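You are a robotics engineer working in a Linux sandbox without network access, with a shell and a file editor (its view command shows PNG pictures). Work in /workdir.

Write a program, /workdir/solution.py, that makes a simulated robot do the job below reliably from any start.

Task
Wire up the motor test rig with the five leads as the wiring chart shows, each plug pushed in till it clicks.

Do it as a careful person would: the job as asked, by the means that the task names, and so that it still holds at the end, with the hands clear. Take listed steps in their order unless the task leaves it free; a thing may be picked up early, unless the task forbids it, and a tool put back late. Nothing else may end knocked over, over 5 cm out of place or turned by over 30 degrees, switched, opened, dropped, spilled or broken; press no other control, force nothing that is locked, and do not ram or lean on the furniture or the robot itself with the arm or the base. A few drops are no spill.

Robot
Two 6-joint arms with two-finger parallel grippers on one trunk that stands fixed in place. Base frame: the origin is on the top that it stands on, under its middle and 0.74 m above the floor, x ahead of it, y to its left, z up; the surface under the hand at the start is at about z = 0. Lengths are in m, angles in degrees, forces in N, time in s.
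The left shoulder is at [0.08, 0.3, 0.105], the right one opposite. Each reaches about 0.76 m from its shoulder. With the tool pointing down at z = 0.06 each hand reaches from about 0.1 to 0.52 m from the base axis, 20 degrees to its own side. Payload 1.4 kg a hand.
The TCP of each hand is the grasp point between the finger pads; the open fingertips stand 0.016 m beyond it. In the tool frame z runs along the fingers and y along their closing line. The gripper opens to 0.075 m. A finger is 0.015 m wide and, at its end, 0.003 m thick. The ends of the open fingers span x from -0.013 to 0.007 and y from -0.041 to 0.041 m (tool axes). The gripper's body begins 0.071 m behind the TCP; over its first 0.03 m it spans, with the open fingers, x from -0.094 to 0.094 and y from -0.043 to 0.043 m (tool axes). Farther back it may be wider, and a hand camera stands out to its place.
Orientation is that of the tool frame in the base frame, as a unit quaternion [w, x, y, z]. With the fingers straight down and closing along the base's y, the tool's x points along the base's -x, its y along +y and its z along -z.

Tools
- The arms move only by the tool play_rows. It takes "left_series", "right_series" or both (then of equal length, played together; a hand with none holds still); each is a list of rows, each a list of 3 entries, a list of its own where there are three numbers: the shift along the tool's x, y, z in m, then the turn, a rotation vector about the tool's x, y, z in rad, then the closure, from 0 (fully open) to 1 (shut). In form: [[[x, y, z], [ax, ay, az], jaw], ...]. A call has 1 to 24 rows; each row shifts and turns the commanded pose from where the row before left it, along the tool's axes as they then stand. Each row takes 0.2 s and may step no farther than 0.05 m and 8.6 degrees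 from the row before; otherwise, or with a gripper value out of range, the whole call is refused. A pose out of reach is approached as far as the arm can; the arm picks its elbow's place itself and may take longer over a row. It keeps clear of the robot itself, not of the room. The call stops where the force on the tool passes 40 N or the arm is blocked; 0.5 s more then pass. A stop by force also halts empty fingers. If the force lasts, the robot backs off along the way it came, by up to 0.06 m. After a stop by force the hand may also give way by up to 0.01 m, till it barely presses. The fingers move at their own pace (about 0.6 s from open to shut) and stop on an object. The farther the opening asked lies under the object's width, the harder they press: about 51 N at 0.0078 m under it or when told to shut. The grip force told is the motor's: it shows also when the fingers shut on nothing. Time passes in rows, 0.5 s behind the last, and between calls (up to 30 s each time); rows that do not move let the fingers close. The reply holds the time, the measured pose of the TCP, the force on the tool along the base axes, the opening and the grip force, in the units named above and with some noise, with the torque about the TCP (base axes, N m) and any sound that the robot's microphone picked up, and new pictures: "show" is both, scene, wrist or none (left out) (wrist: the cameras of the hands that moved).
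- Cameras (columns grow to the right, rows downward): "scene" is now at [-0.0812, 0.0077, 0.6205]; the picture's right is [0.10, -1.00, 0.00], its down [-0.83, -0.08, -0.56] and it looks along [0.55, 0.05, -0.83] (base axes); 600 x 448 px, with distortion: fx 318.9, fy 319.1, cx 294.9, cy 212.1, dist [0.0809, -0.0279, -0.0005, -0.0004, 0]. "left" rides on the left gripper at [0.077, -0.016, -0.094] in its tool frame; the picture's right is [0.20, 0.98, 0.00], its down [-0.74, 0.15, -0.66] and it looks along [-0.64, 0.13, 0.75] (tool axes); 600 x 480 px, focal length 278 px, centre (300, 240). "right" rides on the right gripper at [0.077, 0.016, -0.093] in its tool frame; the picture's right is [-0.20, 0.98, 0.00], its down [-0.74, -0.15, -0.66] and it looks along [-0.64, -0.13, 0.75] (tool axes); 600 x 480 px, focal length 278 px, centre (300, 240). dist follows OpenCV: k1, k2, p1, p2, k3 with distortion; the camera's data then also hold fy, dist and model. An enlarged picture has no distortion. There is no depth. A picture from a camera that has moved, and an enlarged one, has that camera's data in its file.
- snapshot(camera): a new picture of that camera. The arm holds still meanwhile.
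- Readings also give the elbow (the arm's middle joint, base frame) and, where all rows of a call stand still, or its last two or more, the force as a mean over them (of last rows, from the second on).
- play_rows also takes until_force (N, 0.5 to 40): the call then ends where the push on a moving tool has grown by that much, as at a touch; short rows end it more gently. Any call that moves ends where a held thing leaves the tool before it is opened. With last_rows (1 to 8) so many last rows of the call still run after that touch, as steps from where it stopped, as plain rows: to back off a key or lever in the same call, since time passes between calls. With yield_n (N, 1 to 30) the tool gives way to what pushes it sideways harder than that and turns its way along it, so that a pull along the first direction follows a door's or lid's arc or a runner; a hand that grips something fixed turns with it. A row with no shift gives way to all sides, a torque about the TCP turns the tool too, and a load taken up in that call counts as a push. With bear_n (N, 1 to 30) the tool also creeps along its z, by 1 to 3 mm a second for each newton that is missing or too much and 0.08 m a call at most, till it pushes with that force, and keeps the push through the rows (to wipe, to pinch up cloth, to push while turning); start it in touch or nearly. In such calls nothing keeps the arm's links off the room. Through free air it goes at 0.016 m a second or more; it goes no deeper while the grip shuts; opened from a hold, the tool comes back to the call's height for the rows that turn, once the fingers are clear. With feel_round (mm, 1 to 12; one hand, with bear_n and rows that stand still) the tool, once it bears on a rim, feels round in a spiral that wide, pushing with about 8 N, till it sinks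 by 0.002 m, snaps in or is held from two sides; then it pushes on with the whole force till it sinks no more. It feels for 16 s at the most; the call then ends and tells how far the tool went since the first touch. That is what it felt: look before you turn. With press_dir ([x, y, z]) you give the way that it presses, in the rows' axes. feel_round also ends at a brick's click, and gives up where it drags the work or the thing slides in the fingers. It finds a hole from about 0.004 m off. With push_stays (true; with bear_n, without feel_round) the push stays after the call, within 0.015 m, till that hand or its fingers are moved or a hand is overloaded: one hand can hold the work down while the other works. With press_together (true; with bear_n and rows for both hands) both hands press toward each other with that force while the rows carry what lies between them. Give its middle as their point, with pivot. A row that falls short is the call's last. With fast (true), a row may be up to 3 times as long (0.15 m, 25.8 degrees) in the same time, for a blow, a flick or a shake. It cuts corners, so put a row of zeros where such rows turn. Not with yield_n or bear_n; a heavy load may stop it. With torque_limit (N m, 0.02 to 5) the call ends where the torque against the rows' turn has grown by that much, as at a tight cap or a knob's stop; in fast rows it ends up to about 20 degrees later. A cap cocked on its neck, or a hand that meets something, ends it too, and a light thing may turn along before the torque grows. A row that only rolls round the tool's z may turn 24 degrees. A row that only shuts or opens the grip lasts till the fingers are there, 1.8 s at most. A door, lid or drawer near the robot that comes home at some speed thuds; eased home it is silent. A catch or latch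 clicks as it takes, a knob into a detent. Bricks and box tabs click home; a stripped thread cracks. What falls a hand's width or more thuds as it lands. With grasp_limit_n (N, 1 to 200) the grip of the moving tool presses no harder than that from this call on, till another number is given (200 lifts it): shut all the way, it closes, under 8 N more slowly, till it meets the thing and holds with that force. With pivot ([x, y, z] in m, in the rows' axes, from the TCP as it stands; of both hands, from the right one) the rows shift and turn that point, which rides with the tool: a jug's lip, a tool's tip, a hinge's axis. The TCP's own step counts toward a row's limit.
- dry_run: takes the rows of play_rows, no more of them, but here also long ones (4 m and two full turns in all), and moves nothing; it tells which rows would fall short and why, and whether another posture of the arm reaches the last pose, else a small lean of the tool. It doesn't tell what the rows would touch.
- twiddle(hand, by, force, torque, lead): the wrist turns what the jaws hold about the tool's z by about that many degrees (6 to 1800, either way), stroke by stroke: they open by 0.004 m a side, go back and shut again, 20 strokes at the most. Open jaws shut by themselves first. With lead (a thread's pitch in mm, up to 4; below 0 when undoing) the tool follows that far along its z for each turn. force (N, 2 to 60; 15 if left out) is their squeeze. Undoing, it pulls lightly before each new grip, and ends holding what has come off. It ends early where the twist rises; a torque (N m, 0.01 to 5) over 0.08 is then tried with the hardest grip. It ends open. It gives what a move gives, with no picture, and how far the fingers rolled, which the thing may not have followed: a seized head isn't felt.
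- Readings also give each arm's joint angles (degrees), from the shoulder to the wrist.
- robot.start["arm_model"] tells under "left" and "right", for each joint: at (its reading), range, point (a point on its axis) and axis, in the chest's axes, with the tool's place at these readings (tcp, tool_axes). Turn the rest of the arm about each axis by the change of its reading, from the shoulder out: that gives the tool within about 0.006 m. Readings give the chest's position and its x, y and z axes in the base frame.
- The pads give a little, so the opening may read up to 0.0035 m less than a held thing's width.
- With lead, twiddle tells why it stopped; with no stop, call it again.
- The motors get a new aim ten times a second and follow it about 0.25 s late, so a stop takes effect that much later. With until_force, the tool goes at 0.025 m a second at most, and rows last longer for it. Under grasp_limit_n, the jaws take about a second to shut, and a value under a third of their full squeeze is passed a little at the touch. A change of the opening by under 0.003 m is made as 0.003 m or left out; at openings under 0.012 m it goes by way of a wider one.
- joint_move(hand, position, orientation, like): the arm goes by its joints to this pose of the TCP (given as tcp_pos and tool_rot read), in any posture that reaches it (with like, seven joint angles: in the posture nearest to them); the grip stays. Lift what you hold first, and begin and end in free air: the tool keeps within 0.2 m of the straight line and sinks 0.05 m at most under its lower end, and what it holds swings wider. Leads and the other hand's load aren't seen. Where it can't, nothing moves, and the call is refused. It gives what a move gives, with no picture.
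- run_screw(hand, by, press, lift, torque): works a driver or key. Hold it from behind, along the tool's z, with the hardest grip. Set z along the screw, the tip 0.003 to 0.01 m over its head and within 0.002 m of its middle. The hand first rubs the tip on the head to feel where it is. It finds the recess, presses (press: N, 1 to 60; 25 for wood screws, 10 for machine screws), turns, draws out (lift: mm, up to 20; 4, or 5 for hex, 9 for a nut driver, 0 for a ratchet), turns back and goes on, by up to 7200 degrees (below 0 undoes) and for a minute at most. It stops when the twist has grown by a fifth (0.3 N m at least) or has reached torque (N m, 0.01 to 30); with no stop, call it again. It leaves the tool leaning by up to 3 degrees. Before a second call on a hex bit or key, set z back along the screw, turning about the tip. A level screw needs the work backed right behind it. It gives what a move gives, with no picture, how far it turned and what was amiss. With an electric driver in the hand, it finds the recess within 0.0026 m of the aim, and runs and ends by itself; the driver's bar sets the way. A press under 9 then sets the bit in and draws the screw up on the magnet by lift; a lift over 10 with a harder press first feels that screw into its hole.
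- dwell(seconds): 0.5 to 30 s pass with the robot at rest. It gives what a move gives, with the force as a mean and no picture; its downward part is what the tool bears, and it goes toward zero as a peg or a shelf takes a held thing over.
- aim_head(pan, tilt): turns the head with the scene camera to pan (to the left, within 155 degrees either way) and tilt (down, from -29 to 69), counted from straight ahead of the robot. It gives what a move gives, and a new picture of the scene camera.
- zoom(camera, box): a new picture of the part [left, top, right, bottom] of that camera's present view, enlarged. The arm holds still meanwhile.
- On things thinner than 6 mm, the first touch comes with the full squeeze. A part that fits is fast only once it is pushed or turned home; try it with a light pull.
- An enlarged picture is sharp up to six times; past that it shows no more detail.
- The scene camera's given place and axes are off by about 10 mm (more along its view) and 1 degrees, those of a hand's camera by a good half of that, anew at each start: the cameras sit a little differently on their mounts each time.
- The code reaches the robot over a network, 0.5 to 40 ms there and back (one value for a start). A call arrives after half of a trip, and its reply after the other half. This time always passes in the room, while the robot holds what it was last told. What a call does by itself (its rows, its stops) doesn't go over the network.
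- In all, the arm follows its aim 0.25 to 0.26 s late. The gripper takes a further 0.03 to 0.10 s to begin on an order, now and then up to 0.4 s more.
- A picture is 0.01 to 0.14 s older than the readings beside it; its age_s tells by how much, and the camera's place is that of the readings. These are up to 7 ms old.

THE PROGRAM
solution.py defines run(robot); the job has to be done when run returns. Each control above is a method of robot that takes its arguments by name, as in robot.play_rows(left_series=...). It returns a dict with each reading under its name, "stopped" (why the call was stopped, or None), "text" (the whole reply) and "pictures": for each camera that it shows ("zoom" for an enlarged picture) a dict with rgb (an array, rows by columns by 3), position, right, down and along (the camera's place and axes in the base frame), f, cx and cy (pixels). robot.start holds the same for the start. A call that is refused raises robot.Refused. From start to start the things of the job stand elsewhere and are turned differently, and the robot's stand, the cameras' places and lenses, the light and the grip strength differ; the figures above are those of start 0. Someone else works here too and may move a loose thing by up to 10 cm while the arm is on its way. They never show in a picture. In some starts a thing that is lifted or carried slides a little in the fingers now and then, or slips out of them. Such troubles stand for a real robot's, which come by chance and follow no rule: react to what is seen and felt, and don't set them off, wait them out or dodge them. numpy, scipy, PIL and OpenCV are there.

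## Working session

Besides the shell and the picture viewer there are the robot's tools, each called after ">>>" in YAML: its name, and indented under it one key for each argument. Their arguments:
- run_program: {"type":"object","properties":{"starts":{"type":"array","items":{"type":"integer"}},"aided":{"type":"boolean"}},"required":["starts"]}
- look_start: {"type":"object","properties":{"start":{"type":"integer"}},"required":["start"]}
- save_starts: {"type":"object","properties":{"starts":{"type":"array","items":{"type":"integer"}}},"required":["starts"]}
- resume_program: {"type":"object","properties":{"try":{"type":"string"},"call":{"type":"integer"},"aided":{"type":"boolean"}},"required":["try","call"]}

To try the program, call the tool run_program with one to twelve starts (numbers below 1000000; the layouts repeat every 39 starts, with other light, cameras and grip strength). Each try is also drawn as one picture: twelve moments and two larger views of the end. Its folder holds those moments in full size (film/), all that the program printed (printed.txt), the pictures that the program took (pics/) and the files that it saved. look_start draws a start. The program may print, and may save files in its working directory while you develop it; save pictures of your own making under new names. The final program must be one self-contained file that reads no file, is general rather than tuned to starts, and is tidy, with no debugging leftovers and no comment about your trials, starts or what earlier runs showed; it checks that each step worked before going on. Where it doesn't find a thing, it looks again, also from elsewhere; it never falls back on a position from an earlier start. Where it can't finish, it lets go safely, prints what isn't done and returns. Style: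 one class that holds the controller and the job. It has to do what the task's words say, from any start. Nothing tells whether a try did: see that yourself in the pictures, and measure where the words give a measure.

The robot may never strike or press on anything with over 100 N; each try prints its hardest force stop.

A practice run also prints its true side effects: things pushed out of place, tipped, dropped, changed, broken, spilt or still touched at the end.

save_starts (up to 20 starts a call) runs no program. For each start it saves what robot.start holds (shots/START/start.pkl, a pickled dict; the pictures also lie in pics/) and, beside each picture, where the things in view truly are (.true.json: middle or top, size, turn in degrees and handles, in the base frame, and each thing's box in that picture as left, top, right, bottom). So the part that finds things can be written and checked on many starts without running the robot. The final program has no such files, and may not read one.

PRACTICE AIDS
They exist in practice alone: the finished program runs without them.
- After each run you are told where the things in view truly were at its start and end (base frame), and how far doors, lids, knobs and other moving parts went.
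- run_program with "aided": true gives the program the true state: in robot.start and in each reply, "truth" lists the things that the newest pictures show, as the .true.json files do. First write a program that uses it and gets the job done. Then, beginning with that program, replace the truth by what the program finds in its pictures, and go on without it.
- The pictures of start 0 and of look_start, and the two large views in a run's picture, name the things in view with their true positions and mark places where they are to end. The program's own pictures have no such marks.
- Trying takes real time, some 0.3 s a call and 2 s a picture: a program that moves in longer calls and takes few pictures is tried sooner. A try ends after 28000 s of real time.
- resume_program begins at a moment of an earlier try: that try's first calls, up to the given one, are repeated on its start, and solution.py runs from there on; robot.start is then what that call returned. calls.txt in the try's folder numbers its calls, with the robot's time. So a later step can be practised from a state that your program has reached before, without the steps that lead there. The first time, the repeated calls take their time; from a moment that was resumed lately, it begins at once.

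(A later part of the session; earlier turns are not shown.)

>>> run_program:
  starts: [57,62,43,51,66,68,61,49,71,72]
  aided: true

```text
start 57: the program ran to its end; ended at 9 s after 17 calls; force stops 0; side effects: none; picture: runs/045_start57/film.png
truly, at the start (base frame, m): yellow lead middle [0.168, 0.169, 0.004]; yellow plug middle [0.256, 0.229, 0.006], turned -67.0 degrees; yellow plug middle [0.262, 0.174, 0.006], turned -68.0 degrees; orange lead middle [0.201, 0.104, 0.004]; orange plug middle [0.3, 0.104, 0.006], turned -104.0 degrees; orange plug middle [0.288, 0.054, 0.006], turned -105.0 degrees; white lead middle [0.188, -0.031, 0.003]; white plug middle [0.277, 0.015, 0.005], turned -77.0 degrees; white plug middle [0.289, -0.036, 0.005], turned -78.0 degrees; blue lead middle [0.166, -0.113, 0.003]; blue plug middle [0.262, -0.082, 0.006], turned -87.0 degrees; blue plug middle [0.263, -0.134, 0.006], turned -88.0 degrees; red lead middle [0.279, -0.253, 0.003]; red plug middle [0.377, -0.233, 0.006], turned -94.0 degrees; red plug middle [0.374, -0.285, 0.006], turned -94.0 degrees; scrap tray middle [0.307, -0.42, 0.015], turned -90.0 degrees
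truly, at the end (base frame, m): yellow lead middle [0.168, 0.169, 0.004]; yellow plug middle [0.256, 0.229, 0.006], turned -67.0 degrees; yellow plug middle [0.262, 0.174, 0.006], turned -68.0 degrees; orange lead middle [0.201, 0.104, 0.004]; orange plug middle [0.3, 0.104, 0.006], turned -104.0 degrees; orange plug middle [0.288, 0.054, 0.006], turned -105.0 degrees; white lead middle [0.188, -0.031, 0.003]; white plug middle [0.277, 0.015, 0.005], turned -77.0 degrees; white plug middle [0.289, -0.036, 0.005], turned -78.0 degrees; blue lead middle [0.166, -0.113, 0.003]; blue plug middle [0.262, -0.082, 0.006], turned -87.0 degrees; blue plug middle [0.263, -0.134, 0.006], turned -88.0 degrees; red lead middle [0.279, -0.253, 0.003]; red plug middle [0.377, -0.233, 0.006], turned -94.0 degrees; red plug middle [0.374, -0.285, 0.006], turned -94.0 degrees; wheel nut middle [0.297, -0.6, 0.094], turned -90.0 degrees

start 62: the program ran to its end; ended at 7 s after 17 calls; force stops 0; side effects: none; picture: runs/045_start62/film.png
truly, at the start (base frame, m): yellow lead middle [0.239, 0.126, 0.004]; yellow plug middle [0.325, 0.177, 0.006], turned -73.0 degrees; yellow plug middle [0.335, 0.134, 0.006], turned -72.0 degrees; orange lead middle [0.244, 0.048, 0.005]; orange plug middle [0.333, 0.067, 0.006], turned -97.0 degrees; orange plug middle [0.347, 0.017, 0.006], turned -96.0 degrees; white lead middle [0.241, -0.048, 0.003]; white plug middle [0.342, -0.048, 0.005], turned -106.0 degrees; white plug middle [0.327, -0.099, 0.005], turned -107.0 degrees; blue lead middle [0.21, -0.167, 0.003]; blue plug middle [0.305, -0.2, 0.006], turned -124.0 degrees; blue plug middle [0.275, -0.243, 0.006], turned -124.0 degrees; red lead middle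 [0.307, -0.409, 0.003]; red plug middle [0.377, -0.338, 0.006], turned -60.0 degrees; red plug middle [0.403, -0.383, 0.006], turned -60.0 degrees; scrap tray middle [0.357, -0.52, 0.015], turned -90.0 degrees
truly, at the end (base frame, m): yellow lead middle [0.239, 0.126, 0.004]; yellow plug middle [0.325, 0.177, 0.006], turned -73.0 degrees; yellow plug middle [0.335, 0.134, 0.006], turned -72.0 degrees; orange lead middle [0.244, 0.048, 0.005]; orange plug middle [0.333, 0.067, 0.006], turned -97.0 degrees; orange plug middle [0.347, 0.017, 0.006], turned -96.0 degrees; white lead middle [0.241, -0.048, 0.003]; white plug middle [0.342, -0.048, 0.005], turned -106.0 degrees; white plug middle [0.327, -0.099, 0.005], turned -107.0 degrees; blue lead middle [0.21, -0.167, 0.003]; blue plug middle [0.305, -0.2, 0.006], turned -124.0 degrees; blue plug middle [0.275, -0.243, 0.006], turned -124.0 degrees; red lead middle [0.307, -0.409, 0.003]; red plug middle [0.377, -0.338, 0.006], turned -60.0 degrees; red plug middle [0.403, -0.383, 0.006], turned -60.0 degrees; scrap tray middle [0.357, -0.52, 0.015], turned -90.0 degrees

start 43: the program ran to its end; ended at 7 s after 17 calls; force stops 0; side effects: none; picture: runs/045_start43/film.png
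truly, at the start (base frame, m): yellow lead middle [0.207, 0.261, 0.003]; yellow plug middle [0.285, 0.323, 0.006], turned -67.0 degrees; yellow plug middle [0.306, 0.275, 0.006], turned -67.0 degrees; orange lead middle [0.229, 0.156, 0.003]; orange plug middle [0.328, 0.164, 0.006], turned -100.0 degrees; orange plug middle [0.319, 0.113, 0.006], turned -100.0 degrees; white lead middle [0.261, 0.009, 0.004]; white plug middle [0.336, 0.066, 0.005], turned -72.0 degrees; white plug middle [0.367, 0.016, 0.005], turned -77.0 degrees; blue lead middle [0.266, -0.024, 0.004]; blue plug middle [0.369, -0.055, 0.006], turned -115.0 degrees; blue plug middle [0.331, -0.084, 0.006], turned -113.0 degrees; red lead middle [0.207, -0.157, 0.003]; red plug middle [0.307, -0.158, 0.006], turned -106.0 degrees; red plug middle [0.293, -0.208, 0.006], turned -106.0 degrees; scrap tray middle [0.357, -0.37, 0.015], turned -90.0 degrees
truly, at the end (base frame, m): yellow lead middle [0.207, 0.261, 0.003]; yellow plug middle [0.285, 0.323, 0.006], turned -67.0 degrees; yellow plug middle [0.306, 0.275, 0.006], turned -67.0 degrees; orange lead middle [0.229, 0.156, 0.003]; orange plug middle [0.328, 0.164, 0.006], turned -100.0 degrees; orange plug middle [0.319, 0.113, 0.006], turned -100.0 degrees; white lead middle [0.261, 0.009, 0.004]; white plug middle [0.336, 0.066, 0.005], turned -72.0 degrees; white plug middle [0.367, 0.016, 0.005], turned -77.0 degrees; blue lead middle [0.266, -0.024, 0.004]; blue plug middle [0.369, -0.055, 0.006], turned -115.0 degrees; blue plug middle [0.331, -0.084, 0.006], turned -113.0 degrees; red lead middle [0.207, -0.157, 0.003]; red plug middle [0.307, -0.158, 0.006], turned -106.0 degrees; red plug middle [0.293, -0.208, 0.006], turned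 -106.0 degrees; wheel nut middle [0.347, -0.55, 0.094], turned -90.0 degrees

start 51: the program ran to its end; ended at 8 s after 17 calls; force stops 0; side effects: none; picture: runs/045_start51/film.png
truly, at the start (base frame, m): yellow lead middle [0.192, 0.246, 0.003]; yellow plug middle [0.291, 0.241, 0.006], turned -108.0 degrees; yellow plug middle [0.276, 0.191, 0.006], turned -108.0 degrees; orange lead middle [0.223, 0.042, 0.003]; orange plug middle [0.285, 0.12, 0.006], turned -53.0 degrees; orange plug middle [0.316, 0.078, 0.006], turned -53.0 degrees; white lead middle [0.216, -0.046, 0.004]; white plug middle [0.308, 0.005, 0.005], turned -74.0 degrees; white plug middle [0.311, -0.046, 0.005], turned -73.0 degrees; blue lead middle [0.243, -0.107, 0.004]; blue plug middle [0.341, -0.086, 0.006], turned -93.0 degrees; blue plug middle [0.338, -0.139, 0.006], turned -94.0 degrees; red lead middle [0.203, -0.248, 0.003]; red plug middle [0.298, -0.218, 0.006], turned -88.0 degrees; red plug middle [0.3, -0.27, 0.006], turned -88.0 degrees; scrap tray middle [0.357, -0.42, 0.015], turned -90.0 degrees
truly, at the end (base frame, m): yellow lead middle [0.192, 0.246, 0.003]; yellow plug middle [0.291, 0.241, 0.006], turned -108.0 degrees; yellow plug middle [0.276, 0.191, 0.006], turned -108.0 degrees; orange lead middle [0.223, 0.042, 0.003]; orange plug middle [0.285, 0.12, 0.006], turned -53.0 degrees; orange plug middle [0.316, 0.078, 0.006], turned -53.0 degrees; white lead middle [0.216, -0.046, 0.004]; white plug middle [0.308, 0.005, 0.005], turned -74.0 degrees; white plug middle [0.311, -0.046, 0.005], turned -73.0 degrees; blue lead middle [0.243, -0.107, 0.004]; blue plug middle [0.341, -0.086, 0.006], turned -93.0 degrees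; blue plug middle [0.338, -0.139, 0.006], turned -94.0 degrees; red lead middle [0.203, -0.248, 0.003]; red plug middle [0.298, -0.218, 0.006], turned -88.0 degrees; red plug middle [0.3, -0.27, 0.006], turned -88.0 degrees; wheel nut middle [0.347, -0.6, 0.094], turned -90.0 degrees

start 66: the program ran to its end; ended at 7 s after 17 calls; force stops 0; side effects: none; picture: runs/045_start66/film.png
truly, at the start (base frame, m): yellow lead middle [0.194, 0.196, 0.003]; yellow plug middle [0.279, 0.247, 0.006], turned -74.0 degrees; yellow plug middle [0.294, 0.197, 0.006], turned -74.0 degrees; orange lead middle [0.231, 0.118, 0.005]; orange plug middle [0.33, 0.15, 0.006], turned -86.0 degrees; orange plug middle [0.324, 0.097, 0.006], turned -85.0 degrees; white lead middle [0.224, 0.04, 0.004]; white plug middle [0.316, 0.032, 0.005], turned -114.0 degrees; white plug middle [0.313, -0.019, 0.005], turned -109.0 degrees; blue lead middle [0.166, -0.119, 0.003]; blue plug middle [0.249, -0.062, 0.006], turned -71.0 degrees; blue plug middle [0.266, -0.111, 0.006], turned -71.0 degrees; red lead middle [0.265, -0.22, 0.003]; red plug middle [0.365, -0.224, 0.006], turned -107.0 degrees; red plug middle [0.349, -0.273, 0.006], turned -107.0 degrees; scrap tray middle [0.357, -0.42, 0.015], turned -90.0 degrees
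truly, at the end (base frame, m): yellow lead middle [0.194, 0.196, 0.003]; yellow plug middle [0.279, 0.247, 0.006], turned -74.0 degrees; yellow plug middle [0.294, 0.197, 0.006], turned -74.0 degrees; orange lead middle [0.231, 0.118, 0.005]; orange plug middle [0.33, 0.15, 0.006], turned -86.0 degrees; orange plug middle [0.324, 0.097, 0.006], turned -85.0 degrees; white lead middle [0.224, 0.04, 0.004]; white plug middle [0.316, 0.032, 0.005], turned -114.0 degrees; white plug middle [0.313, -0.019, 0.005], turned -109.0 degrees; blue lead middle [0.166, -0.119, 0.003]; blue plug middle [0.249, -0.062, 0.006], turned -71.0 degrees; blue plug middle [0.266, -0.111, 0.006], turned -71.0 degrees; red lead middle [0.265, -0.22, 0.003]; red plug middle [0.365, -0.224, 0.006], turned -107.0 degrees; red plug middle [0.349, -0.273, 0.006], turned -107.0 degrees; wheel nut middle [0.347, -0.6, 0.094], turned -90.0 degrees

start 68: the program ran to its end; ended at 7 s after 17 calls; force stops 0; side effects: none; picture: runs/045_start68/film.png
truly, at the start (base frame, m): yellow lead middle [0.188, 0.207, 0.004]; yellow plug middle [0.275, 0.256, 0.006], turned -77.0 degrees; yellow plug middle [0.287, 0.206, 0.006], turned -75.0 degrees; orange lead middle [0.228, 0.165, 0.003]; orange plug middle [0.326, 0.148, 0.006], turned -115.0 degrees; orange plug middle [0.303, 0.101, 0.006], turned -115.0 degrees; white lead middle [0.208, -0.043, 0.003]; white plug middle [0.291, 0.015, 0.005], turned -70.0 degrees; white plug middle [0.308, -0.034, 0.005], turned -70.0 degrees; blue lead middle [0.215, -0.156, 0.003]; blue plug middle [0.286, -0.085, 0.006], turned -59.0 degrees; blue plug middle [0.312, -0.13, 0.006], turned -60.0 degrees; red lead middle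 [0.2, -0.217, 0.004]; red plug middle [0.287, -0.178, 0.006], turned -80.0 degrees; red plug middle [0.302, -0.224, 0.006], turned -82.0 degrees; scrap tray middle [0.357, -0.42, 0.015], turned -90.0 degrees
truly, at the end (base frame, m): yellow lead middle [0.188, 0.207, 0.004]; yellow plug middle [0.275, 0.256, 0.006], turned -77.0 degrees; yellow plug middle [0.287, 0.206, 0.006], turned -75.0 degrees; orange lead middle [0.228, 0.165, 0.003]; orange plug middle [0.326, 0.148, 0.006], turned -115.0 degrees; orange plug middle [0.303, 0.101, 0.006], turned -115.0 degrees; white lead middle [0.208, -0.043, 0.003]; white plug middle [0.291, 0.015, 0.005], turned -70.0 degrees; white plug middle [0.308, -0.034, 0.005], turned -70.0 degrees; blue lead middle [0.215, -0.156, 0.003]; blue plug middle [0.286, -0.085, 0.006], turned -59.0 degrees; blue plug middle [0.312, -0.13, 0.006], turned -60.0 degrees; red lead middle [0.2, -0.217, 0.004]; red plug middle [0.287, -0.178, 0.006], turned -80.0 degrees; red plug middle [0.302, -0.224, 0.006], turned -82.0 degrees; wheel nut middle [0.347, -0.6, 0.094], turned -90.0 degrees

start 61: the program ran to its end; ended at 8 s after 17 calls; force stops 0; side effects: none; picture: runs/045_start61/film.png
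truly, at the start (base frame, m): yellow lead middle [0.225, 0.207, 0.003]; yellow plug middle [0.322, 0.23, 0.006], turned -91.0 degrees; yellow plug middle [0.322, 0.178, 0.006], turned -91.0 degrees; orange lead middle [0.208, 0.128, 0.003]; orange plug middle [0.324, 0.134, 0.006], turned -94.0 degrees; orange plug middle [0.279, 0.081, 0.006], turned -100.0 degrees; white lead middle [0.234, 0.032, 0.003]; white plug middle [0.333, 0.034, 0.005], turned -102.0 degrees; white plug middle [0.323, -0.016, 0.005], turned -104.0 degrees; blue lead middle [0.216, -0.126, 0.003]; blue plug middle [0.314, -0.107, 0.006], turned -94.0 degrees; blue plug middle [0.311, -0.158, 0.006], turned -94.0 degrees; red lead middle [0.2, -0.28, 0.003]; red plug middle [0.272, -0.21, 0.006], turned -61.0 degrees; red plug middle [0.297, -0.256, 0.006], turned -61.0 degrees; scrap tray middle [0.357, -0.42, 0.015], turned -90.0 degrees
truly, at the end (base frame, m): yellow lead middle [0.225, 0.207, 0.003]; yellow plug middle [0.322, 0.23, 0.006], turned -91.0 degrees; yellow plug middle [0.322, 0.178, 0.006], turned -91.0 degrees; orange lead middle [0.208, 0.128, 0.003]; orange plug middle [0.324, 0.134, 0.006], turned -94.0 degrees; orange plug middle [0.279, 0.081, 0.006], turned -100.0 degrees; white lead middle [0.234, 0.032, 0.003]; white plug middle [0.333, 0.034, 0.005], turned -102.0 degrees; white plug middle [0.323, -0.016, 0.005], turned -104.0 degrees; blue lead middle [0.216, -0.126, 0.003]; blue plug middle [0.314, -0.107, 0.006], turned -94.0 degrees; blue plug middle [0.311, -0.158, 0.006], turned -94.0 degrees; red lead middle [0.2, -0.28, 0.003]; red plug middle [0.272, -0.21, 0.006], turned -61.0 degrees; red plug middle [0.297, -0.256, 0.006], turned -61.0 degrees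; wheel nut middle [0.347, -0.6, 0.094], turned -90.0 degrees

start 49: the program ran to its end; ended at 7 s after 17 calls; force stops 0; side effects: none; picture: runs/045_start49/film.png
truly, at the start (base frame, m): yellow lead middle [0.2, 0.254, 0.003]; yellow plug middle [0.296, 0.284, 0.006], turned -88.0 degrees; yellow plug middle [0.298, 0.232, 0.006], turned -88.0 degrees; orange lead middle [0.207, 0.168, 0.003]; orange plug middle [0.305, 0.188, 0.006], turned -93.0 degrees; orange plug middle [0.302, 0.136, 0.006], turned -93.0 degrees; white lead middle [0.24, 0.031, 0.003]; white plug middle [0.32, 0.092, 0.005], turned -69.0 degrees; white plug middle [0.339, 0.043, 0.005], turned -68.0 degrees; blue lead middle [0.215, -0.047, 0.004]; blue plug middle [0.308, -0.014, 0.006], turned -84.0 degrees; blue plug middle [0.315, -0.064, 0.006], turned -87.0 degrees; red lead middle [0.247, -0.178, 0.003]; red plug middle [0.347, -0.183, 0.006], turned -108.0 degrees; red plug middle [0.331, -0.232, 0.006], turned -108.0 degrees; scrap tray middle [0.357, -0.37, 0.015], turned -90.0 degrees
truly, at the end (base frame, m): yellow lead middle [0.2, 0.254, 0.003]; yellow plug middle [0.296, 0.284, 0.006], turned -88.0 degrees; yellow plug middle [0.298, 0.232, 0.006], turned -88.0 degrees; orange lead middle [0.207, 0.168, 0.003]; orange plug middle [0.305, 0.188, 0.006], turned -93.0 degrees; orange plug middle [0.302, 0.136, 0.006], turned -93.0 degrees; white lead middle [0.24, 0.031, 0.003]; white plug middle [0.32, 0.092, 0.005], turned -69.0 degrees; white plug middle [0.339, 0.043, 0.005], turned -68.0 degrees; blue lead middle [0.215, -0.047, 0.004]; blue plug middle [0.308, -0.014, 0.006], turned -84.0 degrees; blue plug middle [0.315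, -0.064, 0.006], turned -87.0 degrees; red lead middle [0.247, -0.178, 0.003]; red plug middle [0.347, -0.183, 0.006], turned -108.0 degrees; red plug middle [0.331, -0.232, 0.006], turned -108.0 degrees; wheel nut middle [0.347, -0.55, 0.094], turned -90.0 degrees

start 71: the program ran to its end; ended at 7 s after 17 calls; force stops 0; side effects: none; picture: runs/045_start71/film.png
truly, at the start (base frame, m): yellow lead middle [0.173, 0.285, 0.003]; yellow plug middle [0.26, 0.333, 0.006], turned -76.0 degrees; yellow plug middle [0.273, 0.283, 0.006], turned -76.0 degrees; orange lead middle [0.26, 0.252, 0.003]; orange plug middle [0.355, 0.293, 0.006], turned -107.0 degrees; orange plug middle [0.34, 0.243, 0.006], turned -107.0 degrees; white lead middle [0.211, 0.092, 0.004]; white plug middle [0.298, 0.133, 0.005], turned -71.0 degrees; white plug middle [0.314, 0.083, 0.005], turned -71.0 degrees; blue lead middle [0.156, 0.09, 0.003]; blue plug middle [0.256, 0.095, 0.006], turned -102.0 degrees; blue plug middle [0.245, 0.044, 0.006], turned -102.0 degrees; red lead middle [0.254, -0.187, 0.003]; red plug middle [0.342, -0.14, 0.006], turned -78.0 degrees; red plug middle [0.354, -0.191, 0.006], turned -78.0 degrees; scrap tray middle [0.357, -0.32, 0.015], turned -90.0 degrees
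truly, at the end (base frame, m): yellow lead middle [0.173, 0.285, 0.003]; yellow plug middle [0.26, 0.333, 0.006], turned -76.0 degrees; yellow plug middle [0.273, 0.283, 0.006], turned -76.0 degrees; orange lead middle [0.26, 0.252, 0.003]; orange plug middle [0.355, 0.293, 0.006], turned -107.0 degrees; orange plug middle [0.34, 0.243, 0.006], turned -107.0 degrees; white lead middle [0.211, 0.092, 0.004]; white plug middle [0.298, 0.133, 0.005], turned -71.0 degrees; white plug middle [0.314, 0.083, 0.005], turned -71.0 degrees; blue lead middle [0.156, 0.09, 0.003]; blue plug middle [0.256, 0.095, 0.006], turned -102.0 degrees; blue plug middle [0.245, 0.044, 0.006], turned -102.0 degrees; red lead middle [0.254, -0.187, 0.003]; red plug middle [0.342, -0.14, 0.006], turned -78.0 degrees; red plug middle [0.354, -0.191, 0.006], turned -78.0 degrees; wheel nut middle [0.347, -0.5, 0.094], turned -90.0 degrees

start 72: the program ran to its end; ended at 7 s after 17 calls; force stops 0; side effects: none; picture: runs/045_start72/film.png
truly, at the start (base frame, m): yellow lead middle [0.198, 0.198, 0.003]; yellow plug middle [0.293, 0.228, 0.006], turned -88.0 degrees; yellow plug middle [0.296, 0.176, 0.006], turned -88.0 degrees; orange lead middle [0.224, 0.087, 0.003]; orange plug middle [0.311, 0.135, 0.006], turned -76.0 degrees; orange plug middle [0.324, 0.084, 0.006], turned -76.0 degrees; white lead middle [0.247, -0.043, 0.003]; white plug middle [0.334, 0.007, 0.005], turned -75.0 degrees; white plug middle [0.348, -0.043, 0.005], turned -75.0 degrees; blue lead middle [0.178, -0.12, 0.003]; blue plug middle [0.275, -0.092, 0.006], turned -89.0 degrees; blue plug middle [0.276, -0.144, 0.006], turned -89.0 degrees; red lead middle [0.292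, -0.272, 0.003]; red plug middle [0.385, -0.234, 0.006], turned -83.0 degrees; red plug middle [0.391, -0.286, 0.006], turned -83.0 degrees; scrap tray middle [0.357, -0.42, 0.015], turned -90.0 degrees
truly, at the end (base frame, m): yellow lead middle [0.198, 0.198, 0.003]; yellow plug middle [0.293, 0.228, 0.006], turned -88.0 degrees; yellow plug middle [0.296, 0.176, 0.006], turned -88.0 degrees; orange lead middle [0.224, 0.087, 0.003]; orange plug middle [0.311, 0.135, 0.006], turned -76.0 degrees; orange plug middle [0.324, 0.084, 0.006], turned -76.0 degrees; white lead middle [0.247, -0.043, 0.003]; white plug middle [0.334, 0.007, 0.005], turned -75.0 degrees; white plug middle [0.348, -0.043, 0.005], turned -75.0 degrees; blue lead middle [0.178, -0.12, 0.003]; blue plug middle [0.275, -0.092, 0.006], turned -89.0 degrees; blue plug middle [0.276, -0.144, 0.006], turned -89.0 degrees; red lead middle [0.292, -0.272, 0.003]; red plug middle [0.385, -0.234, 0.006], turned -83.0 degrees; red plug middle [0.391, -0.286, 0.006], turned -83.0 degrees; wheel nut middle [0.347, -0.6, 0.094], turned -90.0 degrees
```

```bash
cd /workdir && ls && wc -l part1.py part2.py job.py spy.py
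```

```text
__pycache__
arm.py
cl.sh
dev.py
dev.txt
draw.py
ed.py
ex.py
full.py
geo.py
job.py
lay.py
lg.sh
m.png
m2.png
mont.py
part1.py
part2.py
pics
plot.py
runs
sheet.py
shots
solution.py
spy.py
start0
t1.py
t10.py
t11.py
t12.py
t13.py
t14.py
t15.py
t16.py
t17.py
t18.py
t19.py
t2.py
t20.py
t21.py
t22.py
t23.py
t24.py
t3.py
t4.py
t5.py
t6.py
t7.py
t8.py
t9.py
t_arm.py
t_ba.py
t_box.py
t_col.py
t_fin.py
t_held.py
t_id.py
t_plug.py
t_rig.py
t_tip.py
tmp
top.py
vis.py
vis0.py
   900 part1.py
   664 part2.py
  1564 job.py
   136 spy.py
  3264 total
```

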